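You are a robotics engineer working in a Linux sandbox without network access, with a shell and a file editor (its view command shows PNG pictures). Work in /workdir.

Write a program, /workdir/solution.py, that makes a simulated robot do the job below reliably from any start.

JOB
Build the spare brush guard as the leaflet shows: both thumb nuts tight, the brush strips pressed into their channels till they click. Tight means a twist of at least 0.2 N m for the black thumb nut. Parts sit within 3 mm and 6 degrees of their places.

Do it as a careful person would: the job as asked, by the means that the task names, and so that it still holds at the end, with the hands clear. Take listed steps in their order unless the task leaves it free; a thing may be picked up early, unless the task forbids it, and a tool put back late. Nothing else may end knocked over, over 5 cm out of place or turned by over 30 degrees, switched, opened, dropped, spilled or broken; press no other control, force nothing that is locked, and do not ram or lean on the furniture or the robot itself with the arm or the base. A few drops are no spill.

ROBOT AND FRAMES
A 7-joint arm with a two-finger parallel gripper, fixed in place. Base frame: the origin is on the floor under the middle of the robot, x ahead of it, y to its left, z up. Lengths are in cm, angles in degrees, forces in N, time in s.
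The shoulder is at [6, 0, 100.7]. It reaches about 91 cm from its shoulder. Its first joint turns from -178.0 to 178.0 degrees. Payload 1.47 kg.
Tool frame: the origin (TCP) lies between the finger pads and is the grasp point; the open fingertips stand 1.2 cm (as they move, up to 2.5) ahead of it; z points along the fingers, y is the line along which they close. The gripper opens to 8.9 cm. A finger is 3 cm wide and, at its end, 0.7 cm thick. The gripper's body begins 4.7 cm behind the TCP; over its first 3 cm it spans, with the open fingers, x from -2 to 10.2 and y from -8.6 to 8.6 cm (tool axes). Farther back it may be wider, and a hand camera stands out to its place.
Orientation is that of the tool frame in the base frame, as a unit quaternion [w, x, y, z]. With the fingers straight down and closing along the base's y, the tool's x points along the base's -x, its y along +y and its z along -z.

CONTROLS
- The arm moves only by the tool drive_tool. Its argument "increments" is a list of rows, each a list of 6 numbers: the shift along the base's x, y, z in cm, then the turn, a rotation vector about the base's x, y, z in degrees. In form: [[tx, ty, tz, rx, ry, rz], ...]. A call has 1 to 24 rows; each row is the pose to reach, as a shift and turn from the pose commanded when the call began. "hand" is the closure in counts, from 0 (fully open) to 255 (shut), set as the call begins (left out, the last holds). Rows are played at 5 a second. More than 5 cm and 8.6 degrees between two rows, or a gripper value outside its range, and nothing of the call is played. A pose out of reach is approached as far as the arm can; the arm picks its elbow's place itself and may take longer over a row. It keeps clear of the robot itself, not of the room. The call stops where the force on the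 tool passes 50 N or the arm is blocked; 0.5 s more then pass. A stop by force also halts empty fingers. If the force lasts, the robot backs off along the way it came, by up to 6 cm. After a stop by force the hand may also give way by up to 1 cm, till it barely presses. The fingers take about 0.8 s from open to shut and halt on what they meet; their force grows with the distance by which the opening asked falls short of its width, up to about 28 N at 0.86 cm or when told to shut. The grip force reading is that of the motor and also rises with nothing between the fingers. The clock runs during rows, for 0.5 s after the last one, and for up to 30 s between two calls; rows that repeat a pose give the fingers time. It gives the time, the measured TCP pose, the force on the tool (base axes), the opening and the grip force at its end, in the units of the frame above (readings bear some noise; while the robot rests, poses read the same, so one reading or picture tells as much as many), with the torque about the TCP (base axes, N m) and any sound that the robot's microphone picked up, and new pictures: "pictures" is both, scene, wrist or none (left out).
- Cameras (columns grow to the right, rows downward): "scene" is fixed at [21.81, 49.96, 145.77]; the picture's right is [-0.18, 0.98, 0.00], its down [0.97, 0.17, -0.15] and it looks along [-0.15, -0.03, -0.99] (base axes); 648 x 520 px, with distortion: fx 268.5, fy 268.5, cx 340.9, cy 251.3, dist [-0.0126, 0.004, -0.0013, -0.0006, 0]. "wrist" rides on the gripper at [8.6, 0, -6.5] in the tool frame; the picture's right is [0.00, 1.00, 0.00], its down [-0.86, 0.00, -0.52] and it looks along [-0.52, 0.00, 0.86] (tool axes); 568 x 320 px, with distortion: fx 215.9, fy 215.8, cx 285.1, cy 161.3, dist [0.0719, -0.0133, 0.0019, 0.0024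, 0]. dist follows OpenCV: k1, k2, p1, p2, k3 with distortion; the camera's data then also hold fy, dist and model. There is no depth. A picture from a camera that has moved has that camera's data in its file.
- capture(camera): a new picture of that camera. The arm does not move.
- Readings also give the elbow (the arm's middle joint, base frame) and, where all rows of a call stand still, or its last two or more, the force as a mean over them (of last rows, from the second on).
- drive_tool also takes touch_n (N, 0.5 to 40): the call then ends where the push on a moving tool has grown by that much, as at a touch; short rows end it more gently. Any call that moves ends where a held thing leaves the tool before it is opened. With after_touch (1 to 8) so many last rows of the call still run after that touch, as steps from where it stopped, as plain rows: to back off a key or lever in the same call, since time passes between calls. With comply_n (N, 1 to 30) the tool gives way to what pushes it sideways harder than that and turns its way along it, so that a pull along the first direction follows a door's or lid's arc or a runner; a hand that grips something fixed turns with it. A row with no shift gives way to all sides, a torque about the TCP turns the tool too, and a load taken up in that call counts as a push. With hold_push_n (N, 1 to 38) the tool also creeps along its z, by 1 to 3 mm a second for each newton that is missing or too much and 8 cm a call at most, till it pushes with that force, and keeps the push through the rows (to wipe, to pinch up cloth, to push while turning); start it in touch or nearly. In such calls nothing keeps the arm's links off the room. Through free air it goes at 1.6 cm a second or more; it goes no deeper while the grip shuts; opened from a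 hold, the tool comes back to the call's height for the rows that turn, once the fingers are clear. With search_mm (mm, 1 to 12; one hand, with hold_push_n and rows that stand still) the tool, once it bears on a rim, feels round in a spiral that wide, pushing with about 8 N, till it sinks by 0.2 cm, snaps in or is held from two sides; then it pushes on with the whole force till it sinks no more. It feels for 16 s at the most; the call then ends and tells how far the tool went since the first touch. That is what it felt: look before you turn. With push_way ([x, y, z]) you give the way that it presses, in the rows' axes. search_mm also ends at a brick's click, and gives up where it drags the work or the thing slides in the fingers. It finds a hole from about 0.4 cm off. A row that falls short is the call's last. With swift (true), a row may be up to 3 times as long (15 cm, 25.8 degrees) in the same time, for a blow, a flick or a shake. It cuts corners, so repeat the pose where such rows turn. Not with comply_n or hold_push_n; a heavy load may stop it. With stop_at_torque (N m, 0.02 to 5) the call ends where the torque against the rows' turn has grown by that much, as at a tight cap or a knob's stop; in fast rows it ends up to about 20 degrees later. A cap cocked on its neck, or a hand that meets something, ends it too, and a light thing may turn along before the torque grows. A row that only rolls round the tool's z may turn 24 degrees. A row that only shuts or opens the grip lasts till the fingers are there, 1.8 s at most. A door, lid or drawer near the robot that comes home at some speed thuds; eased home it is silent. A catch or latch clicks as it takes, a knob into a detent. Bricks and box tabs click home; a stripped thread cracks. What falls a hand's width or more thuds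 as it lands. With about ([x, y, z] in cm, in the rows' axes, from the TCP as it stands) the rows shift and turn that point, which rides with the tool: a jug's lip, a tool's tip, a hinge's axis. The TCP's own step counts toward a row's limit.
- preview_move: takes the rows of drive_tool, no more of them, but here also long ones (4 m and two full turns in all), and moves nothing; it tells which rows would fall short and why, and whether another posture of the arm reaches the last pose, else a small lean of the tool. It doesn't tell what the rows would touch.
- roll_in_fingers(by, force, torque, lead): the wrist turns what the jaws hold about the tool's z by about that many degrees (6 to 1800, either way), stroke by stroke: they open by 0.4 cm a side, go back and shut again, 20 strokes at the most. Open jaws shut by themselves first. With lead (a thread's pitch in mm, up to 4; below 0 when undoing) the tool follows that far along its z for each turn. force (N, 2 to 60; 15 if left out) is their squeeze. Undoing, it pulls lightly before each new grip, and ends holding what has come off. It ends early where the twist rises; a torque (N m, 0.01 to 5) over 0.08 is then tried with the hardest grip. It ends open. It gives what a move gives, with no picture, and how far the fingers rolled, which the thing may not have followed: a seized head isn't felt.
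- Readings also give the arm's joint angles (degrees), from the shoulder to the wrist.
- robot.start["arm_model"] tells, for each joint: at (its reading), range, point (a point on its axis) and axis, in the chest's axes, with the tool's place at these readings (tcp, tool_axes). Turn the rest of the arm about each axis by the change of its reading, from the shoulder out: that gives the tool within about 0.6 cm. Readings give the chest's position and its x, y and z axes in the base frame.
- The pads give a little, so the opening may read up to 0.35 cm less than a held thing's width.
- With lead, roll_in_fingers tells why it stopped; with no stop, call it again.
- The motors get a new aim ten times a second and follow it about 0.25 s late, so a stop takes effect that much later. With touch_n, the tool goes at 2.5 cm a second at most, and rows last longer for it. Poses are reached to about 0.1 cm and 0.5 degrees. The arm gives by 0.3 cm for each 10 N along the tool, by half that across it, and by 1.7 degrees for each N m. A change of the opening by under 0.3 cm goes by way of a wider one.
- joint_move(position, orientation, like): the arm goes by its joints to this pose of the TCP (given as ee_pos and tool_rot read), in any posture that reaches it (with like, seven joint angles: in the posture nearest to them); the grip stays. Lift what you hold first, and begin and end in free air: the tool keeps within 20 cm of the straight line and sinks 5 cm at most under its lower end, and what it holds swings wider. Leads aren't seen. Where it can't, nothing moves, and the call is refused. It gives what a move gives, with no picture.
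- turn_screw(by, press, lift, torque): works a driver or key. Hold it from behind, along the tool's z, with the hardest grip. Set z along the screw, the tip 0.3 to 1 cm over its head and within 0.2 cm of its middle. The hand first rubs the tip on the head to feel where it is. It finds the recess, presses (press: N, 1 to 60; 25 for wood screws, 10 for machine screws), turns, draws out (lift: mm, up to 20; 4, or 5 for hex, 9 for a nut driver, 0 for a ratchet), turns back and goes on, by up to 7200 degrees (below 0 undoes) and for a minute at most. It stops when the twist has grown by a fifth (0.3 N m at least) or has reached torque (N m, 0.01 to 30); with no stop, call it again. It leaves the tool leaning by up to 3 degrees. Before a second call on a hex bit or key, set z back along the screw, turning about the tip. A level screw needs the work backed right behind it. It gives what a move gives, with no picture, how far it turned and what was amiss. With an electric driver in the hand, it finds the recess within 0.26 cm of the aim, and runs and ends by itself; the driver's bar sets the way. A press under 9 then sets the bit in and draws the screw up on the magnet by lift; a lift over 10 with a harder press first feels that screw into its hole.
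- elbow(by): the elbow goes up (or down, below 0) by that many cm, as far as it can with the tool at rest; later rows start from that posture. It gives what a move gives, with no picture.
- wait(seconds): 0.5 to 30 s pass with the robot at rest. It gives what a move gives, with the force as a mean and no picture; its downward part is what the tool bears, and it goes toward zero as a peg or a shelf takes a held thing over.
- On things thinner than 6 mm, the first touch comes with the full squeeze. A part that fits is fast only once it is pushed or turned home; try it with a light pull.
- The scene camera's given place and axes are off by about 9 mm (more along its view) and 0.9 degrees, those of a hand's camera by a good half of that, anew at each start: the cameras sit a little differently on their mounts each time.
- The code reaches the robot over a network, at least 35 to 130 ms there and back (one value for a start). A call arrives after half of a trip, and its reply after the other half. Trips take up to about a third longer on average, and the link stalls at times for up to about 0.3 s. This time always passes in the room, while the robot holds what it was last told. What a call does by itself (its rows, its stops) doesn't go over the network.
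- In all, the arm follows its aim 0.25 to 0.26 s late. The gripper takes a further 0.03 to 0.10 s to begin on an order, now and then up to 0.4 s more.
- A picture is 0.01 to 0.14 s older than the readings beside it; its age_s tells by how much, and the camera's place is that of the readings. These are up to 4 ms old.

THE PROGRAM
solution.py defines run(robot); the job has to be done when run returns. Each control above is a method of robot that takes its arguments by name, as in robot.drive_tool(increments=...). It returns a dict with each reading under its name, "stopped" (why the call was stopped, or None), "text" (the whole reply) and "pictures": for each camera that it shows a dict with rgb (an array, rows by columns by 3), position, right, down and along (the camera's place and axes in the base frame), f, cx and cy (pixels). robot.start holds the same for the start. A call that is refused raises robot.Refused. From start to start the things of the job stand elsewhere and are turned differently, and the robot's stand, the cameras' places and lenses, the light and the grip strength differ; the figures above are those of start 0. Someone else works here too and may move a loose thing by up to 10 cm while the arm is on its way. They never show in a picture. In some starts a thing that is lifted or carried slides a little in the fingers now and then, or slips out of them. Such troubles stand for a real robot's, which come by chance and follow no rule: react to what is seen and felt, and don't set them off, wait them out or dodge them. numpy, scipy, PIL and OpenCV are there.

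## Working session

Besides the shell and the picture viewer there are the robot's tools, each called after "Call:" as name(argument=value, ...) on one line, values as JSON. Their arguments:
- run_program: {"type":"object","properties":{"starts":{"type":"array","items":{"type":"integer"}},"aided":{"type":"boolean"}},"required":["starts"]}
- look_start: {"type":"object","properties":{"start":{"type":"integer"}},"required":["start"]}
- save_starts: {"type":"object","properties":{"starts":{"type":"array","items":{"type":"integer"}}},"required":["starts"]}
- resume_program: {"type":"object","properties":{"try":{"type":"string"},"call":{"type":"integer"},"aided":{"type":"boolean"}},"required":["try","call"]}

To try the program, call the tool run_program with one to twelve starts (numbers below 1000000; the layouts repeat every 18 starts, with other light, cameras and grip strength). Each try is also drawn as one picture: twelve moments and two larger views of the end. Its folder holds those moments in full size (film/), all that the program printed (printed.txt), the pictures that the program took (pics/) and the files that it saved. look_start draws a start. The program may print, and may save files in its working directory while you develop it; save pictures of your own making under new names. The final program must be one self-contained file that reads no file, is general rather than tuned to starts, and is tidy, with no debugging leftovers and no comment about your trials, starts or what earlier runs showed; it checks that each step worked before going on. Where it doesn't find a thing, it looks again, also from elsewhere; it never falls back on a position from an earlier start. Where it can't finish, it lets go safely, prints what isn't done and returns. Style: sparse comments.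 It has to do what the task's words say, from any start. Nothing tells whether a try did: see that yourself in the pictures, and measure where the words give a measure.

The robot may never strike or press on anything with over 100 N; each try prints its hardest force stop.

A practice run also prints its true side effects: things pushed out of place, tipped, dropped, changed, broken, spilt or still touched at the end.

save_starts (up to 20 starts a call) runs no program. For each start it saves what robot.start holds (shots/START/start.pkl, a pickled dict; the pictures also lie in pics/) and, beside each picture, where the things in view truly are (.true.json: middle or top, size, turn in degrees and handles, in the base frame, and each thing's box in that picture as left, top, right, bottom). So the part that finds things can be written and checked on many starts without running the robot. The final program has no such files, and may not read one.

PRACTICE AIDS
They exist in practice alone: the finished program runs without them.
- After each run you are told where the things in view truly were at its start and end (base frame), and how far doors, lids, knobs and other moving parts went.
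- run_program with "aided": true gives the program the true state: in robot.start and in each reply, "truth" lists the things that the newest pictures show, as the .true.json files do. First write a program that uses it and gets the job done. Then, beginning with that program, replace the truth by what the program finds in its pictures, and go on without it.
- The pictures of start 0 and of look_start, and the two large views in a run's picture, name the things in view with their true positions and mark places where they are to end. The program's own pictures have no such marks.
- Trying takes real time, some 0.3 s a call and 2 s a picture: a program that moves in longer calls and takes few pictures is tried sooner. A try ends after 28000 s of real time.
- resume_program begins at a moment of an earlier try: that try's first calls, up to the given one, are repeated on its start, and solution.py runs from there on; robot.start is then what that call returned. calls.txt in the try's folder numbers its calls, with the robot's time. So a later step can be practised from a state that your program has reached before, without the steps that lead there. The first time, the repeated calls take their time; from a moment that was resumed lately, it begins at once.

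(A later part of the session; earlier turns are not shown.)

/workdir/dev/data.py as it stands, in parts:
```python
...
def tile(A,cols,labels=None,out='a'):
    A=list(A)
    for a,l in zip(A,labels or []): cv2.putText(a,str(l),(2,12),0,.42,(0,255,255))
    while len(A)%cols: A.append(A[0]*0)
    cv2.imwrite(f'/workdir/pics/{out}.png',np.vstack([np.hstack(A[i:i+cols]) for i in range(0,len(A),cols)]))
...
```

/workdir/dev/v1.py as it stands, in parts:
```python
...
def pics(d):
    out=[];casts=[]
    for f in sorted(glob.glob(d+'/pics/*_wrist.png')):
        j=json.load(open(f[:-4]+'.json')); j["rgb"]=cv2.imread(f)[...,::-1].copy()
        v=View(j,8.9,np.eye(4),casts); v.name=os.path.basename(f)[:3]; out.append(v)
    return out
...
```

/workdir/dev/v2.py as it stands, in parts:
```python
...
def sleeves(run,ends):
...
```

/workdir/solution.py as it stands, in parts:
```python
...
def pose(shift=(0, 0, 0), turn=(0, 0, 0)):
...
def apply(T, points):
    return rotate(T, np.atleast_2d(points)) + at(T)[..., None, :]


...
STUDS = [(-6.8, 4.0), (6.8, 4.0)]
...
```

View /workdir/pics/a.png

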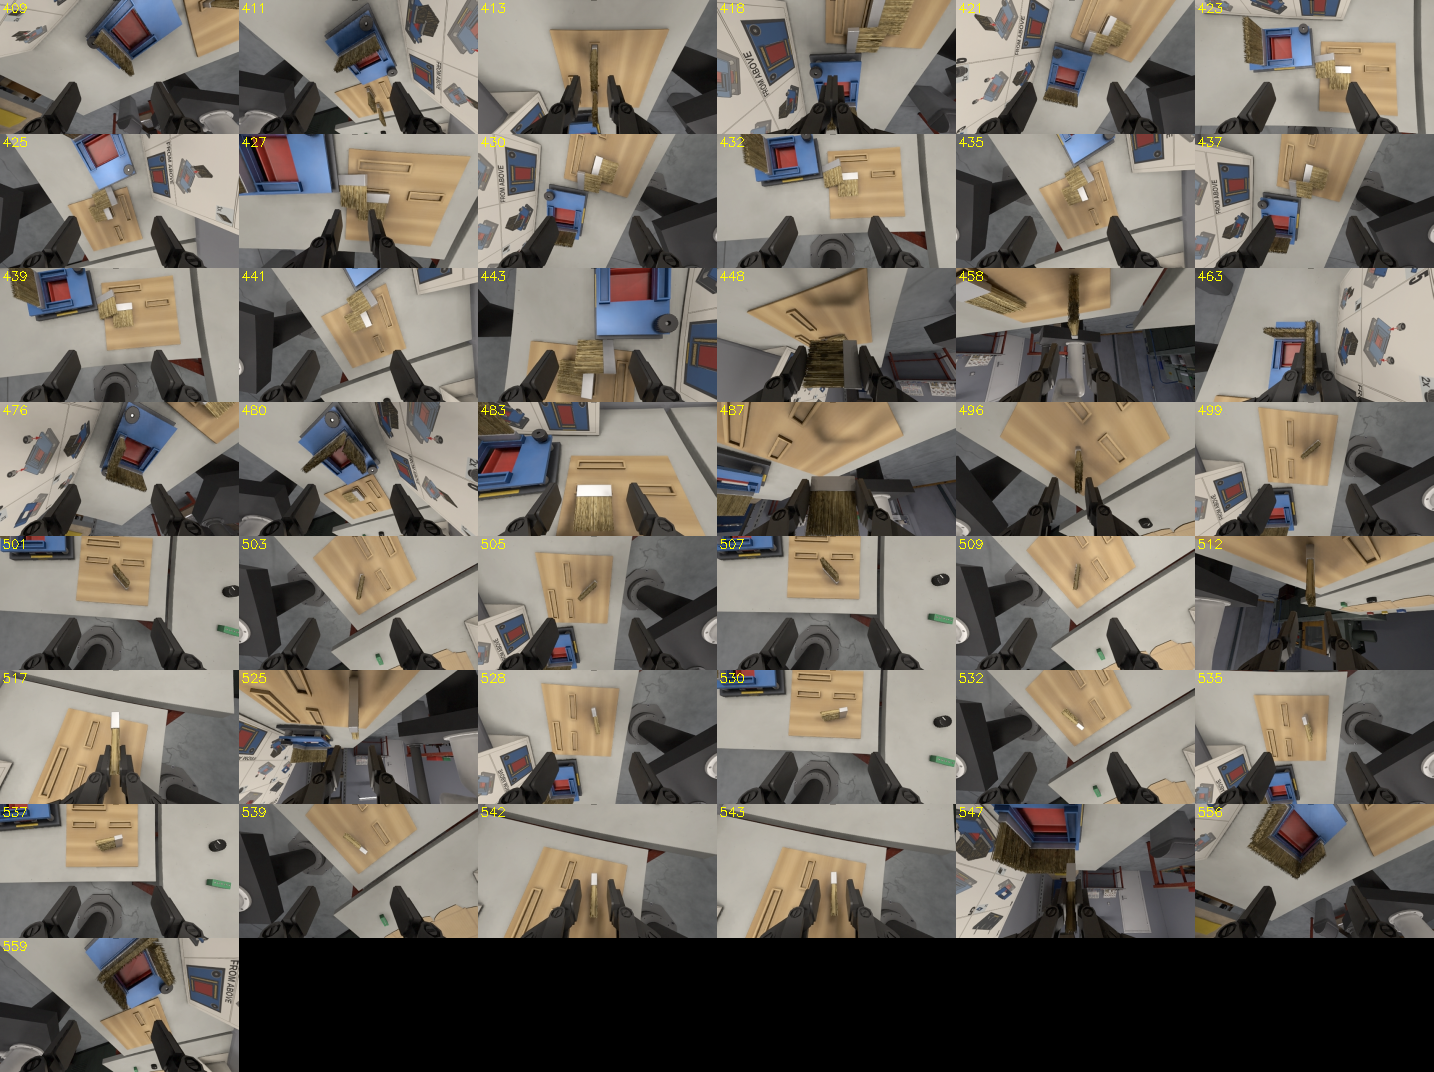

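Call:
run_program(starts=[1012,1013,1014,1015,1016,1017,20473,48211,77790,135002,402669,918264])

```text
start 1012: the program ran to its end; ended at 749 s after 425 calls; force stops 0; side effects: none; picture: runs/044_start1012/film.png
truly, at the start (base frame, cm): guard foot plate middle [39.8, 38.1, 76.6], turned -140.0 degrees; catch pan middle [9.7, 52.3, 74.8], turned -57.0 degrees; spacer sleeve middle [21.8, 35.5, 75.0], turned 54.0 degrees; spacer sleeve middle [27.4, 28.3, 75.0], turned -3.0 degrees; spacer sleeve middle [23.0, 41.5, 75.0], turned 112.0 degrees; spacer sleeve middle [54.7, 7.1, 74.9], turned -137.0 degrees; brush carrier middle [23.3, 56.9, 74.7], turned 130.0 degrees; black thumb nut middle [58.0, 30.2, 74.8], turned 118.0 degrees; black thumb nut middle [41.2, 14.6, 75.4], turned -148.0 degrees; long brush strip middle [51.9, 28.3, 77.9], turned -133.0 degrees; short brush strip middle [47.2, 25.5, 77.9], turned -43.0 degrees; short brush strip middle [55.2, 17.9, 77.9], turned -43.0 degrees; brush board middle [49.5, 19.9, 74.6], turned -43.0 degrees; connector middle [61.9, -13.8, 74.8], turned -57.0 degrees
truly, at the end (base frame, cm): guard foot plate middle [39.8, 38.0, 76.6], turned -140.0 degrees; catch pan middle [39.8, 38.0, 76.0], turned 40.0 degrees; brush carrier middle [39.9, 38.0, 77.9], turned -140.0 degrees; black thumb nut middle [37.1, 30.6, 78.6], turned 156.0 degrees; black thumb nut middle [47.6, 39.3, 78.6], turned 161.0 degrees; long brush strip middle [42.9, 40.5, 81.2], turned -140.0 degrees; short brush strip middle [37.3, 41.1, 81.2], turned 40.0 degrees; short brush strip middle [42.5, 34.8, 81.2], turned 39.0 degrees; guard leaflet middle [52.1, 51.2, 88.7], turned -46.0 degrees; brush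 board middle [49.5, 19.9, 74.6], turned -43.0 degrees
truly, parts that move: sample box left back ear turns from 90 (shut) to 0 (open) degrees: 0 at the start, 0 to 0 on the way, 0 at the end
Setback with the spacer sleeve: the arm was stopped on its way: stopped in row 9: the held thing left the tool; the commanded pose is now the measured one.
The brush guard is built.

start 1013: the program ran to its end; ended at 787 s after 464 calls; force stops 0; side effects: none; picture: runs/044_start1013/film.png
truly, at the start (base frame, cm): guard foot plate middle [37.9, 55.2, 76.6], turned -63.0 degrees; catch pan middle [23.1, 46.0, 74.8], turned -45.0 degrees; spacer sleeve middle [71.8, 35.9, 75.0], turned -132.0 degrees; spacer sleeve middle [50.5, 48.4, 75.0], turned 112.0 degrees; spacer sleeve middle [47.0, 38.2, 75.0], turned 137.0 degrees; spacer sleeve middle [63.4, 16.1, 75.0], turned -110.0 degrees; brush carrier middle [23.6, 68.3, 74.7], turned 32.0 degrees; black thumb nut middle [37.0, 29.2, 74.8], turned 117.0 degrees; black thumb nut middle [31.0, 42.6, 74.8], turned 46.0 degrees; long brush strip middle [59.2, 35.9, 77.9], turned -135.0 degrees; short brush strip middle [54.4, 33.2, 77.9], turned -45.0 degrees; short brush strip middle [62.2, 25.5, 77.9], turned -45.0 degrees
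truly, at the end (base frame, cm): guard foot plate middle [37.9, 55.1, 76.6], turned -64.0 degrees; catch pan middle [37.8, 55.2, 76.0], turned -64.0 degrees; brush carrier middle [37.8, 55.2, 77.9], turned -64.0 degrees; black thumb nut middle [44.5, 50.8, 78.6], turned 96.0 degrees; black thumb nut middle [38.4, 63.0, 78.6], turned 137.0 degrees; long brush strip middle [36.1, 58.7, 81.2], turned -64.0 degrees; short brush strip middle [34.1, 53.4, 81.2], turned -64.0 degrees; short brush strip middle [41.5, 57.0, 81.2], turned -64.0 degrees; guard leaflet middle [59.1, 57.5, 88.7], turned -44.0 degrees; brush board middle [56.6, 27.6, 74.6], turned -45.0 degrees
truly, parts that move: sample box left back ear turns from 90 (shut) to 0 (open) degrees: 0 at the start, 0 to 0 on the way, 0 at the end; sample box left lid wing turns from 90 (shut) to 0 (open) degrees: 0 at the start, 0 to 0 on the way, 0 at the end
The brush guard is built.

start 1014: the program ran to its end; ended at 662 s after 347 calls; force stops 0; side effects: none; picture: runs/044_start1014/film.png
truly, at the start (base frame, cm): guard foot plate middle [33.8, 35.7, 76.6], turned 61.0 degrees; catch pan middle [12.2, 36.8, 74.8], turned 141.0 degrees; spacer sleeve middle [52.6, -2.1, 75.0], turned -75.0 degrees; spacer sleeve middle [42.4, 27.1, 75.0], turned -130.0 degrees; spacer sleeve middle [63.6, 16.6, 75.0], turned -90.0 degrees; spacer sleeve middle [19.7, 30.1, 75.0], turned -91.0 degrees; brush carrier middle [15.9, 52.7, 74.7], turned 119.0 degrees; black thumb nut middle [31.5, 13.5, 75.3], turned -134.0 degrees; black thumb nut middle [72.5, 16.9, 74.8], turned 1.0 degrees; long brush strip middle [50.7, 20.6, 77.9], turned -135.0 degrees; short brush strip middle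 [46.0, 17.9, 77.9], turned -45.0 degrees; short brush strip middle [53.8, 10.2, 77.9], turned -45.0 degrees; guard leaflet middle [49.4, 46.6, 88.7], turned -45.0 degrees
truly, at the end (base frame, cm): guard foot plate middle [33.8, 35.7, 76.6], turned 61.0 degrees; catch pan middle [33.8, 35.6, 76.0], turned 61.0 degrees; spacer sleeve middle [27.0, 31.7, 76.2], turned -91.0 degrees; brush carrier middle [33.8, 35.8, 77.9], turned 61.0 degrees; black thumb nut middle [33.7, 43.6, 78.6], turned 22.0 degrees; black thumb nut middle [27.0, 31.7, 78.6], turned -26.0 degrees; long brush strip middle [31.9, 32.4, 81.2], turned -119.0 degrees; short brush strip middle [37.4, 33.8, 81.2], turned 61.0 degrees; short brush strip middle [30.2, 37.8, 81.2], turned 61.0 degrees; guard leaflet middle [49.4, 46.6, 88.7], turned -45.0 degrees; brush board middle [48.1, 12.2, 74.6], turned -45.0 degrees
truly, parts that move: sample box left side turns from 90 (shut) to 0 (open) degrees: 0 at the start, 0 to 0 on the way, 0 at the end; sample box left lid wing turns from 90 (shut) to 0 (open) degrees: 0 at the start, 0 to 0 on the way, 0 at the end; sample box left back ear turns from 90 (shut) to 0 (open) degrees: 0 at the start, 0 to 0 on the way, 0 at the end
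The brush guard is built.

start 1015: the program ran to its end; ended at 627 s after 322 calls; force stops 0; side effects: none; picture: runs/044_start1015/film.png
truly, at the start (base frame, cm): guard foot plate middle [35.3, 40.6, 76.6], turned -43.0 degrees; catch pan middle [15.0, 48.4, 74.8], turned 39.0 degrees; spacer sleeve middle [34.9, 27.3, 75.0], turned -157.0 degrees; spacer sleeve middle [51.3, 9.2, 75.6], turned 19.0 degrees; spacer sleeve middle [28.6, 27.7, 75.0], turned -124.0 degrees; spacer sleeve middle [48.4, 40.8, 75.0], turned -61.0 degrees; brush carrier middle [21.4, 60.3, 74.7], turned -54.0 degrees; black thumb nut middle [71.0, 25.4, 74.8], turned 30.0 degrees; black thumb nut middle [25.5, 35.5, 74.8], turned 70.0 degrees; long brush strip middle [52.2, 28.9, 77.9], turned -135.0 degrees; short brush strip middle [47.4, 26.2, 77.9], turned -45.0 degrees; short brush strip middle [55.2, 18.4, 77.9], turned -45.0 degrees; guard leaflet middle [46.9, 55.2, 88.7], turned -45.0 degrees
truly, at the end (base frame, cm): guard foot plate middle [35.1, 40.4, 76.6], turned -43.0 degrees; catch pan middle [35.1, 40.3, 76.0], turned -43.0 degrees; spacer sleeve middle [37.4, 32.8, 76.2], turned -14.0 degrees; brush carrier middle [35.1, 40.3, 77.9], turned -43.0 degrees; black thumb nut middle [42.8, 38.7, 78.6], turned 3.0 degrees; black thumb nut middle [32.8, 47.9, 78.6], turned 120.0 degrees; long brush strip middle [32.2, 43.0, 81.2], turned -43.0 degrees; short brush strip middle [32.3, 37.3, 81.2], turned -43.0 degrees; short brush strip middle [37.9, 43.3, 81.2], turned -43.0 degrees; guard leaflet middle [46.9, 55.2, 88.7], turned -45.0 degrees; brush board middle [49.4, 20.4, 74.6], turned -45.0 degrees
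truly, parts that move: sample box left back ear turns from 90 (shut) to 0 (open) degrees: 0 at the start, 0 to 0 on the way, 0 at the end; sample box left lid wing turns from 90 (shut) to 0 (open) degrees: 0 at the start, 0 to 0 on the way, 0 at the end
The brush guard is built.

start 1016: the program ran to its end; ended at 607 s after 320 calls; force stops 0; side effects: none; picture: runs/044_start1016/film.png
truly, at the start (base frame, cm): guard foot plate middle [45.1, 35.0, 76.6], turned 43.0 degrees; catch pan middle [26.5, 39.1, 74.8], turned 139.0 degrees; spacer sleeve middle [52.0, 23.8, 75.6], turned -50.0 degrees; spacer sleeve middle [47.2, 10.4, 75.0], turned 119.0 degrees; spacer sleeve middle [57.3, 11.6, 75.6], turned -39.0 degrees; spacer sleeve middle [52.9, 7.3, 75.0], turned -109.0 degrees; brush carrier middle [32.9, 53.2, 74.7], turned -45.0 degrees; black thumb nut middle [58.5, 32.9, 74.8], turned 88.0 degrees; black thumb nut middle [72.7, 25.8, 74.8], turned 19.0 degrees; long brush strip middle [62.8, 25.3, 77.9], turned -135.0 degrees; short brush strip middle [58.0, 22.6, 77.9], turned -45.0 degrees; short brush strip middle [65.8, 14.9, 77.9], turned -45.0 degrees; brush board middle [60.1, 17.0, 74.6], turned -45.0 degrees; connector middle [72.5, -17.3, 74.8], turned -57.0 degrees; moulded knob middle [80.6, -9.9, 74.8], turned -5.0 degrees
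truly, at the end (base frame, cm): guard foot plate middle [45.1, 34.8, 76.6], turned 44.0 degrees; catch pan middle [45.1, 34.8, 76.0], turned -136.0 degrees; spacer sleeve middle [47.3, 42.4, 76.2], turned 163.0 degrees; spacer sleeve middle [37.4, 33.0, 76.2], turned -23.0 degrees; brush carrier middle [45.1, 34.7, 77.9], turned 44.0 degrees; black thumb nut middle [37.4, 33.0, 78.6], turned 75.0 degrees; black thumb nut middle [47.2, 42.4, 78.6], turned 20.0 degrees; long brush strip middle [42.3, 32.0, 81.2], turned -136.0 degrees; short brush strip middle [47.9, 31.8, 81.2], turned 44.0 degrees; short brush strip middle [42.3, 37.7, 81.2], turned 44.0 degrees; guard leaflet middle [55.7, 54.6, 88.7], turned -46.0 degrees; brush board middle [60.1, 17.0, 74.6], turned -45.0 degrees
truly, parts that move: sample box left back ear turns from 90 (shut) to 0 (open) degrees: 0 at the start, 0 to 0 on the way, 0 at the end; sample box left side turns from 90 (shut) to 0 (open) degrees: 0 at the start, 0 to 0 on the way, 0 at the end
The brush guard is built.

start 1017: the program ran to its end; ended at 668 s after 385 calls; force stops 0; side effects: none; picture: runs/044_start1017/film.png
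truly, at the start (base frame, cm): guard foot plate middle [45.7, 48.5, 76.6], turned -52.0 degrees; catch pan middle [24.5, 48.9, 74.8], turned 135.0 degrees; spacer sleeve middle [28.8, 39.0, 75.0], turned 166.0 degrees; spacer sleeve middle [38.3, 40.7, 75.0], turned 26.0 degrees; spacer sleeve middle [72.9, 31.5, 75.0], turned 155.0 degrees; spacer sleeve middle [59.3, 15.0, 75.6], turned -9.0 degrees; brush carrier middle [28.3, 65.9, 74.7], turned -47.0 degrees; black thumb nut middle [61.8, 20.1, 75.4], turned -66.0 degrees; black thumb nut middle [38.4, 33.3, 74.8], turned -91.0 degrees; long brush strip middle [59.2, 35.9, 77.9], turned -135.0 degrees; short brush strip middle [54.4, 33.2, 77.9], turned -45.0 degrees; short brush strip middle [62.2, 25.5, 77.9], turned -45.0 degrees; guard leaflet middle [49.8, 67.1, 88.7], turned -43.0 degrees
truly, at the end (base frame, cm): guard foot plate middle [45.6, 48.3, 76.6], turned -53.0 degrees; catch pan middle [45.7, 48.3, 76.0], turned 127.0 degrees; brush carrier middle [45.6, 48.3, 77.9], turned -53.0 degrees; black thumb nut middle [52.9, 45.3, 78.6], turned -132.0 degrees; black thumb nut middle [44.8, 56.2, 78.6], turned 25.0 degrees; long brush strip middle [43.2, 51.4, 81.2], turned -53.0 degrees; short brush strip middle [42.3, 45.8, 81.2], turned -53.0 degrees; short brush strip middle [48.9, 50.7, 81.2], turned -53.0 degrees; guard leaflet middle [49.8, 67.1, 88.7], turned -43.0 degrees; brush board middle [56.5, 27.5, 74.6], turned -45.0 degrees
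truly, parts that move: sample box left back ear turns from 90 (shut) to 0 (open) degrees: 0 at the start, 0 to 0 on the way, 0 at the end; sample box left side turns from 90 (shut) to 0 (open) degrees: 0 at the start, 0 to 0 on the way, 0 at the end; sample box left lid wing turns from 90 (shut) to 0 (open) degrees: 0 at the start, 0 to 0 on the way, 0 at the end
The brush guard is built.

start 20473: the program ran to its end; ended at 630 s after 324 calls; force stops 0; side effects: none; picture: runs/044_start20473/film.png
truly, at the start (base frame, cm): guard foot plate middle [35.3, 40.6, 76.6], turned -43.0 degrees; catch pan middle [15.0, 48.4, 74.8], turned 39.0 degrees; spacer sleeve middle [34.9, 27.3, 75.0], turned -157.0 degrees; spacer sleeve middle [51.3, 9.2, 75.6], turned 19.0 degrees; spacer sleeve middle [28.6, 27.7, 75.0], turned -124.0 degrees; spacer sleeve middle [48.4, 40.8, 75.0], turned -61.0 degrees; brush carrier middle [21.4, 60.3, 74.7], turned -54.0 degrees; black thumb nut middle [71.0, 25.4, 74.8], turned 30.0 degrees; black thumb nut middle [25.5, 35.5, 74.8], turned 70.0 degrees; long brush strip middle [52.2, 28.9, 77.9], turned -135.0 degrees; short brush strip middle [47.4, 26.2, 77.9], turned -45.0 degrees; short brush strip middle [55.2, 18.4, 77.9], turned -45.0 degrees; brush board middle [49.5, 20.5, 74.6], turned -45.0 degrees; connector middle [61.9, -13.8, 74.8], turned -57.0 degrees; moulded knob middle [70.0, -6.4, 74.8], turned -5.0 degrees; sample box left side middle [72.4, -18.5, 74.1], turned to 0.0 degrees (shut 90.0, open 0.0)
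truly, at the end (base frame, cm): guard foot plate middle [35.3, 40.3, 76.6], turned -45.0 degrees; catch pan middle [35.3, 40.3, 76.0], turned -45.0 degrees; brush carrier middle [35.3, 40.3, 77.9], turned -45.0 degrees; black thumb nut middle [42.9, 38.3, 78.6], turned 18.0 degrees; black thumb nut middle [33.3, 47.9, 78.6], turned 71.0 degrees; long brush strip middle [32.6, 43.0, 81.2], turned -45.0 degrees; short brush strip middle [32.4, 37.4, 81.2], turned -45.0 degrees; short brush strip middle [38.2, 43.1, 81.2], turned -45.0 degrees; guard leaflet middle [46.9, 55.2, 88.7], turned -45.0 degrees; brush board middle [49.5, 20.6, 74.6], turned -45.0 degrees
truly, parts that move: sample box left side turns from 90 (shut) to 0 (open) degrees: 0 at the start, 0 to 0 on the way, 0 at the end; sample box left back ear turns from 90 (shut) to 0 (open) degrees: 0 at the start, 0 to 0 on the way, 0 at the end; sample box left lid wing turns from 90 (shut) to 0 (open) degrees: 0 at the start, 0 to 0 on the way, 0 at the end
The brush guard is built.

start 48211: the program ran to its end; ended at 695 s after 354 calls; force stops 0; side effects: none; picture: runs/044_start48211/film.png
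truly, at the start (base frame, cm): guard foot plate middle [35.3, 40.6, 76.6], turned -43.0 degrees; catch pan middle [15.0, 48.4, 74.8], turned 39.0 degrees; spacer sleeve middle [34.9, 27.3, 75.0], turned -157.0 degrees; spacer sleeve middle [51.3, 9.2, 75.6], turned 19.0 degrees; spacer sleeve middle [28.6, 27.7, 75.0], turned -124.0 degrees; spacer sleeve middle [48.4, 40.8, 75.0], turned -61.0 degrees; brush carrier middle [21.4, 60.3, 74.7], turned -54.0 degrees; black thumb nut middle [71.0, 25.4, 74.8], turned 30.0 degrees; black thumb nut middle [25.5, 35.5, 74.8], turned 70.0 degrees; long brush strip middle [52.2, 28.9, 77.9], turned -135.0 degrees; short brush strip middle [47.4, 26.2, 77.9], turned -45.0 degrees; short brush strip middle [55.2, 18.4, 77.9], turned -45.0 degrees; guard leaflet middle [46.9, 55.2, 88.7], turned -45.0 degrees; brush board middle [49.5, 20.5, 74.6], turned -45.0 degrees
truly, at the end (base frame, cm): guard foot plate middle [35.3, 40.4, 76.6], turned -43.0 degrees; catch pan middle [35.3, 40.4, 76.0], turned -42.0 degrees; brush carrier middle [35.3, 40.3, 77.9], turned -43.0 degrees; black thumb nut middle [43.0, 38.7, 78.6], turned 22.0 degrees; black thumb nut middle [33.0, 48.0, 78.6], turned 72.0 degrees; long brush strip middle [32.4, 43.0, 81.2], turned -43.0 degrees; short brush strip middle [32.5, 37.3, 81.2], turned -43.0 degrees; short brush strip middle [38.1, 43.3, 81.2], turned -43.0 degrees; guard leaflet middle [46.9, 55.2, 88.7], turned -45.0 degrees; brush board middle [49.5, 20.5, 74.6], turned -45.0 degrees
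truly, parts that move: sample box left back ear turns from 90 (shut) to 0 (open) degrees: 0 at the start, 0 to 0 on the way, 0 at the end; sample box left lid wing turns from 90 (shut) to 0 (open) degrees: 0 at the start, 0 to 0 on the way, 0 at the end
Setback with the spacer sleeve: the arm was stopped on its way: stopped in row 20: the held thing left the tool; the commanded pose is now the measured one.
Setback with the brush carrier: the brush carrier is not in the fingers.
The brush guard is built.

start 77790: the program ran to its end; ended at 668 s after 348 calls; force stops 0; side effects: none; picture: runs/044_start77790/film.png
truly, at the start (base frame, cm): guard foot plate middle [37.4, 53.3, 76.6], turned -132.0 degrees; catch pan middle [24.9, 59.8, 74.8], turned -105.0 degrees; spacer sleeve middle [64.4, 31.8, 75.6], turned -90.0 degrees; spacer sleeve middle [45.2, 43.8, 75.0], turned -20.0 degrees; spacer sleeve middle [43.5, 26.9, 75.6], turned 80.0 degrees; spacer sleeve middle [45.7, 19.3, 75.0], turned 17.0 degrees; brush carrier middle [17.6, 73.5, 74.7], turned -136.0 degrees; black thumb nut middle [50.7, 51.0, 74.8], turned -58.0 degrees; black thumb nut middle [53.4, 16.3, 75.4], turned 138.0 degrees; long brush strip middle [55.7, 39.5, 77.9], turned -135.0 degrees; short brush strip middle [50.9, 36.8, 77.9], turned -45.0 degrees; short brush strip middle [58.7, 29.0, 77.9], turned -45.0 degrees; brush board middle [53.0, 31.1, 74.6], turned -45.0 degrees; guard leaflet middle [53.6, 63.2, 88.7], turned -44.0 degrees
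truly, at the end (base frame, cm): guard foot plate middle [37.4, 53.2, 76.6], turned -132.0 degrees; catch pan middle [37.4, 53.3, 76.0], turned -133.0 degrees; brush carrier middle [37.5, 53.2, 77.9], turned -133.0 degrees; black thumb nut middle [35.8, 45.5, 78.6], turned -20.0 degrees; black thumb nut middle [45.0, 55.6, 78.6], turned 72.0 degrees; long brush strip middle [40.1, 56.1, 81.2], turned -133.0 degrees; short brush strip middle [34.4, 56.0, 81.2], turned 47.0 degrees; short brush strip middle [40.5, 50.4, 81.2], turned 47.0 degrees; guard leaflet middle [53.6, 63.2, 88.7], turned -44.0 degrees; brush board middle [53.0, 31.1, 74.6], turned -45.0 degrees
truly, parts that move: sample box left side turns from 90 (shut) to 0 (open) degrees: 0 at the start, 0 to 0 on the way, 0 at the end
The brush guard is built.

start 135002: the program ran to its end; ended at 686 s after 368 calls; force stops 0; side effects: none; picture: runs/044_start135002/film.png
truly, at the start (base frame, cm): guard foot plate middle [32.4, 52.3, 76.6], turned -45.0 degrees; catch pan middle [2.3, 63.7, 74.8], turned 140.0 degrees; spacer sleeve middle [13.7, 52.6, 75.0], turned 89.0 degrees; spacer sleeve middle [42.4, 39.7, 75.6], turned 36.0 degrees; spacer sleeve middle [46.6, 49.3, 75.0], turned -116.0 degrees; spacer sleeve middle [62.1, 32.9, 75.6], turned 166.0 degrees; brush carrier middle [16.2, 68.6, 74.7], turned 124.0 degrees; black thumb nut middle [23.0, 45.5, 74.8], turned -101.0 degrees; black thumb nut middle [29.8, 41.0, 74.8], turned 160.0 degrees; long brush strip middle [50.4, 38.9, 77.9], turned -128.0 degrees; short brush strip middle [45.9, 35.6, 77.9], turned -38.0 degrees; short brush strip middle [54.6, 28.9, 77.9], turned -38.0 degrees
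truly, at the end (base frame, cm): guard foot plate middle [32.4, 52.2, 76.6], turned -45.0 degrees; catch pan middle [32.4, 52.2, 76.0], turned 134.0 degrees; brush carrier middle [32.4, 52.3, 77.9], turned -45.0 degrees; black thumb nut middle [30.4, 59.8, 78.6], turned -110.0 degrees; black thumb nut middle [40.0, 50.2, 78.6], turned -122.0 degrees; long brush strip middle [29.6, 55.0, 81.2], turned -45.0 degrees; short brush strip middle [29.5, 49.4, 81.2], turned -45.0 degrees; short brush strip middle [35.3, 55.2, 81.2], turned -45.0 degrees; guard leaflet middle [46.6, 63.5, 88.7], turned -46.0 degrees; brush board middle [48.8, 30.3, 74.6], turned -38.0 degrees
truly, parts that move: sample box left lid wing turns from 90 (shut) to 0 (open) degrees: 0 at the start, 0 to 0 on the way, 0 at the end
The brush guard is built.

start 402669: the program ran to its end; ended at 689 s after 386 calls; force stops 0; side effects: none; picture: runs/044_start402669/film.png
truly, at the start (base frame, cm): guard foot plate middle [45.7, 48.5, 76.6], turned -52.0 degrees; catch pan middle [24.5, 48.9, 74.8], turned 135.0 degrees; spacer sleeve middle [28.8, 39.0, 75.0], turned 166.0 degrees; spacer sleeve middle [38.3, 40.7, 75.0], turned 26.0 degrees; spacer sleeve middle [72.9, 31.5, 75.0], turned 155.0 degrees; spacer sleeve middle [59.3, 15.0, 75.6], turned -9.0 degrees; brush carrier middle [28.3, 65.9, 74.7], turned -47.0 degrees; black thumb nut middle [61.8, 20.1, 75.4], turned -66.0 degrees; black thumb nut middle [38.4, 33.3, 74.8], turned -91.0 degrees; long brush strip middle [59.2, 35.9, 77.9], turned -135.0 degrees; short brush strip middle [54.4, 33.2, 77.9], turned -45.0 degrees; short brush strip middle [62.2, 25.5, 77.9], turned -45.0 degrees; brush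 board middle [56.6, 27.6, 74.6], turned -45.0 degrees
truly, at the end (base frame, cm): guard foot plate middle [45.7, 48.5, 76.6], turned -52.0 degrees; catch pan middle [45.7, 48.4, 76.0], turned 128.0 degrees; brush carrier middle [45.7, 48.4, 77.9], turned -53.0 degrees; black thumb nut middle [53.0, 45.5, 78.6], turned -40.0 degrees; black thumb nut middle [44.8, 56.3, 78.6], turned -49.0 degrees; long brush strip middle [43.3, 51.5, 81.2], turned -52.0 degrees; short brush strip middle [42.5, 46.0, 81.2], turned -53.0 degrees; short brush strip middle [49.0, 50.9, 81.2], turned -53.0 degrees; guard leaflet middle [49.8, 67.1, 88.7], turned -43.0 degrees; brush board middle [56.6, 27.6, 74.6], turned -45.0 degrees
truly, parts that move: sample box left lid wing turns from 90 (shut) to 0 (open) degrees: 0 at the start, 0 to 0 on the way, 0 at the end; sample box left side turns from 90 (shut) to 0 (open) degrees: 0 at the start, 0 to 0 on the way, 0 at the end; sample box left front ear turns from 90 (shut) to 0 (open) degrees: -0 at the start, -0 to -0 on the way, -0 at the end
The brush guard is built.

start 918264: the program ran to its end; ended at 690 s after 352 calls; force stops 0; side effects: none; picture: runs/044_start918264/film.png
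truly, at the start (base frame, cm): guard foot plate middle [37.4, 53.3, 76.6], turned -132.0 degrees; catch pan middle [24.9, 59.8, 74.8], turned -105.0 degrees; spacer sleeve middle [64.4, 31.8, 75.6], turned -90.0 degrees; spacer sleeve middle [45.2, 43.8, 75.0], turned -20.0 degrees; spacer sleeve middle [43.5, 26.9, 75.6], turned 80.0 degrees; spacer sleeve middle [45.7, 19.3, 75.0], turned 17.0 degrees; brush carrier middle [17.6, 73.5, 74.7], turned -136.0 degrees; black thumb nut middle [50.7, 51.0, 74.8], turned -58.0 degrees; black thumb nut middle [53.4, 16.3, 75.4], turned 138.0 degrees; long brush strip middle [55.7, 39.5, 77.9], turned -135.0 degrees; short brush strip middle [50.9, 36.8, 77.9], turned -45.0 degrees; short brush strip middle [58.7, 29.0, 77.9], turned -45.0 degrees; connector middle [65.4, -3.2, 74.8], turned -57.0 degrees; brush board middle [53.0, 31.1, 74.6], turned -45.0 degrees; moulded knob middle [73.5, 4.3, 74.8], turned -5.0 degrees; sample box left front ear middle [69.9, -14.0, 74.1], turned to -0.0 degrees (shut 90.0, open 0.0)
truly, at the end (base frame, cm): guard foot plate middle [37.4, 53.2, 76.6], turned -133.0 degrees; catch pan middle [37.4, 53.3, 76.0], turned -132.0 degrees; brush carrier middle [37.3, 53.1, 77.9], turned -132.0 degrees; black thumb nut middle [35.8, 45.5, 78.6], turned -129.0 degrees; black thumb nut middle [45.0, 55.5, 78.6], turned 70.0 degrees; long brush strip middle [39.9, 56.0, 81.2], turned -132.0 degrees; short brush strip middle [34.3, 55.9, 81.2], turned 48.0 degrees; short brush strip middle [40.4, 50.4, 81.2], turned 48.0 degrees; guard leaflet middle [53.6, 63.2, 88.7], turned -44.0 degrees; brush board middle [53.0, 31.1, 74.6], turned -45.0 degrees
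truly, parts that move: sample box left front ear turns from 90 (shut) to 0 (open) degrees: -0 at the start, -0 to -0 on the way, -0 at the end; sample box left side turns from 90 (shut) to 0 (open) degrees: 0 at the start, 0 to 0 on the way, 0 at the end
The brush guard is built.
```

```bash
cd /workdir/dev && cat > v4.py <<'E'
from v2 import *
# plate | pan | carrier | long | short | short | nuts (xy)
D='''1000 32.2 49.8 54 32.2 49.8 54 32.3 49.8 54 30 46.6 -126 35.6 47.4 54 29 52.2 54 25 46.7 33 57.7
1001 42.2 43 -173 42.1 43 7 42.2 43 -173 46 43.5 -173 41.6 47 7 42.7 38.9 7 49.4 39.9 35.9 38.2
1002 37.5 53.2 -133 37.5 53.1 -133 37.5 53.1 -133 40.1 55.9 -133 34.5 55.8 47 40.5 50.3 47 35.8 45.4 45 55.4
1003 32.1 32.3 -144 32.1 32.2 36 32.1 32.2 -144 35.3 34.5 -144 29.7 35.6 36 34.5 28.9 36 28.9 25 39.9 33
1004 42.1 46.2 -52 42.1 46.2 -51 42.1 46.3 -52 39.7 49.3 -52 38.9 43.7 -52 45.4 48.8 -52 41.1 54 49.5 43.3
1005 45.7 49.2 -53 45.7 49.2 127 45.7 49.2 -53 43.4 52.3 -53 42.4 46.7 -53 49 51.7 -53 52.9 46.1
1006 35.7 35 -132 35.7 35 48 35.7 35 -132 38.3 37.9 -132 32.6 37.7 48 38.7 32.2 48 43.2 37.4 34.1 27.3
1007 38.9 48.4 -38 38.9 48.4 141 38.8 48.3 -38 35.8 50.7 -39 36.3 45.1 142 41.4 51.5 -38 36 55.7 46.7 47.3
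1008 32.1 41.3 8 32.1 41.4 8 32.1 41.4 8 28.3 40.8 -171 32.7 37.3 8 31.5 45.4 8 24.8 44.3 38.2 46.3
1009 37.7 35.1 28 37.8 35.1 28 37.8 35.1 28 34.3 33.3 -152 39.7 31.5 28 35.9 38.7 28 29.8 35.4 41.8 41.8
1010 32.3 52.2 -46 32.3 52.2 135 32.4 52.2 -45 29.6 54.9 -45 29.4 49.3 -45 35.3 55 -45 30.4 59.9 40 50.2
1011 27.3 46.5 -122 27.3 46.5 -122 27.4 46.5 -122 29.4 49.8 -122 23.9 48.6 58 30.9 44.3 58 27.1 38.6 34.3 50.1
1012 39.8 38 -140 39.8 38 40 39.9 38 -140 42.9 40.5 -140 37.3 41.1 40 42.5 34.8 39 37.1 30.6 47.6 39.3
1013 37.9 55.1 -64 37.8 55.2 -64 37.8 55.2 -64 36.1 58.7 -64 34.1 53.4 -64 41.5 57 -64 44.5 50.8 38.4 63
1014 33.8 35.7 61 33.8 35.6 61 33.8 35.8 61 31.9 32.4 -119 37.4 33.8 61 30.2 37.8 61 33.7 43.6 27 31.7
1015 35.1 40.4 -43 35.1 40.3 -43 35.1 40.3 -43 32.2 43 -43 32.3 37.3 -43 37.9 43.3 -43 42.8 38.7 32.8 47.9
1016 45.1 34.8 44 45.1 34.8 -136 45.1 34.7 44 42.3 32 -136 47.9 31.8 44 42.3 37.7 44 37.4 33 47.2 42.4
1017 45.6 48.3 -53 45.7 48.3 127 45.6 48.3 -53 43.2 51.4 -53 42.3 45.8 -53 48.9 50.7 -53 52.9 45.3 44.8 56.2
20473 35.3 40.3 -45 35.3 40.3 -45 35.3 40.3 -45 32.6 43 -45 32.4 37.4 -45 38.2 43.1 -45 42.9 38.3 33.3 47.9
48211 35.3 40.4 -43 35.3 40.4 -42 35.3 40.3 -43 32.4 43 -43 32.5 37.3 -43 38.1 43.3 -43 43 38.7 33 48
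77790 37.4 53.2 -132 37.4 53.3 -133 37.5 53.2 -133 40.1 56.1 -133 34.4 56 47 40.5 50.4 47 35.8 45.5 45 55.6
135002 32.4 52.2 -45 32.4 52.2 134 32.4 52.3 -45 29.6 55 -45 29.5 49.4 -45 35.3 55.2 -45 30.4 59.8 40 50.2
402669 45.7 48.5 -52 45.7 48.4 128 45.7 48.4 -53 43.3 51.5 -52 42.5 46 -53 49 50.9 -53 53 45.5 44.8 56.3
918264 37.4 53.2 -133 37.4 53.3 -132 37.3 53.1 -132 39.9 56 -132 34.3 55.9 48 40.4 50.4 48 35.8 45.5 45 55.5'''
W=np.array([(0,0),(-3.89,0),(0,4.09),(0,-4.09)]+STUDS); E={}; worst=[]
for l in D.split('\n'):
    r=np.array(l.split(),float); a=r[1:19].reshape(6,3); P=np.vstack([a[1:,:2],r[19:].reshape(-1,2)])
    Q=apply(inv(pose((*a[0,:2],0),(0,0,a[0,2]))),np.c_[P,0*P[:,0]])[:,:2]
    worst.append((norm(Q[:,None]-W,axis=2).min(1).max(),abs((a[1:,2]-a[0,2]+90)%180-90).max())); E[int(r[0])]=a[0]
print('worst cm, deg',np.max(worst,0), 'layouts',len({s%18 for s in E}))
sleeves('044',{s:e for s,e in E.items() if s>1011})
V=[v for v in pics('/workdir/runs/044_start48211') if 140<=int(v.name)<=215]
tile([cv2.resize((255*(v.rgb[...,::-1]/255)**.75).astype('uint8'),None,fx=.4,fy=.4,interpolation=cv2.INTER_AREA) for v in V],5,[v.name for v in V],'b')
E
python v4.py; cd ..; cmp solution.py runs/044_start918264/solution.py && cmp solution.py runs/043_start1000/solution.py && echo same; grep -n "#" solution.py | cut -c1-150; grep -n "print(\|open(\|import " solution.py | cut -c1-140
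```

```text
worst cm, deg [0.19 1.  ] layouts 18
same
13:TIGHT = 0.2  # N m
14:THREAD = 2200  # how far a thumb nut turns from where it takes the thread till it is tight
15:PATIENCE = 12  # setbacks allowed for each part
22:# ---------------------------------------------------------------- geometry
144:# ---------------------------------------------------------------- the things
233:NOOK = 40  # grips that cost this much are a last resort
369:# ---------------------------------------------------------------- the arm's shape and reach
475:# ---------------------------------------------------------------- seeing
477:# hue and its tolerance, range of saturation, range of brightness relative to the picture
620:        hue = hue + 5 * (1 - value)  # what lies in shade looks redder
681:# ---------------------------------------------------------------- finding things
804:# ---------------------------------------------------------------- moving
914:# ---------------------------------------------------------------- the bench: what lies where, and ways through it
986:                # A load is kept low, and away from the table's edge and from nooks where a fall would lose it.
1111:# ---------------------------------------------------------------- keeping track of the things
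1193:        spine_up = thing.kind in STRIPS and before[2, 2] < -0.9  # the spine then hides the bristles
1250:# ---------------------------------------------------------------- handling parts
1469:        # The twist that ends a stroke has a margin, which is given up if the pads slip before it is reached.
1502:# ---------------------------------------------------------------- the job
1616:    except Exception as trouble:  # whatever the cause, the hand must still let go and come clear
2:import collections
3:import itertools
5:import cv2
6:import numpy as np
7:from numpy.linalg import inv, norm
8:from scipy.spatial.transform import Rotation
1598:                print(f"Setback with the {seat.kind.name}: {trouble}.")
1617:        print(f"Stopped: {trouble}. Not done: {', '.join(seat.kind.name for seat in builder.left())}.")
1620:        print(f"Not sure: {doubt}.")
1622:        print("The brush guard is built.")
```

View /workdir/pics/a.png

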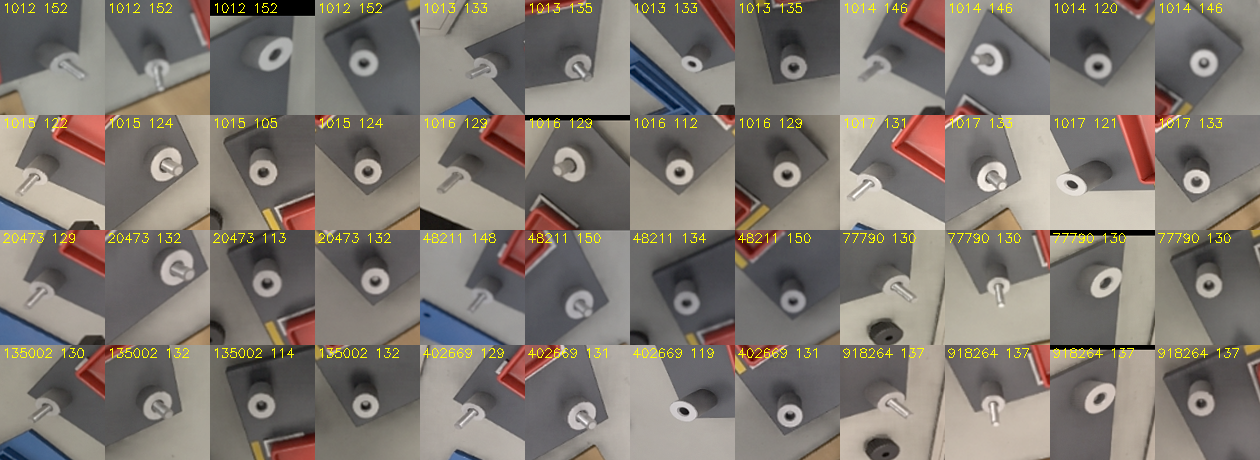

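View /workdir/pics/b.png

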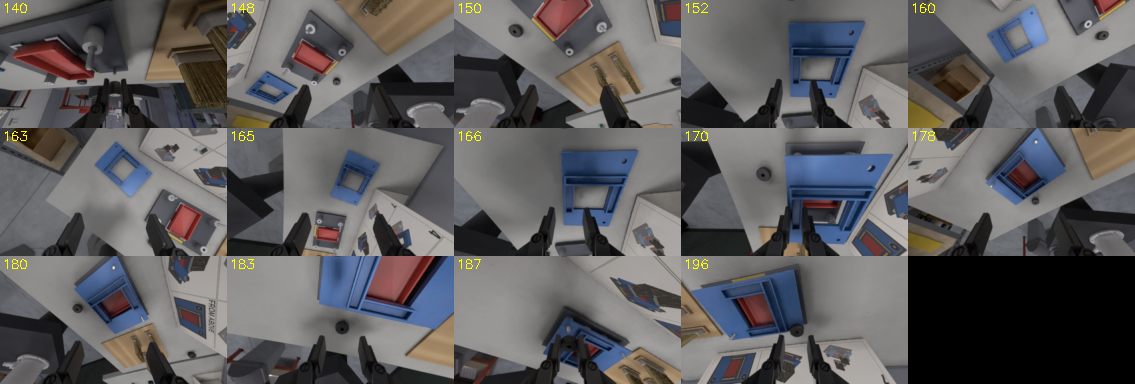

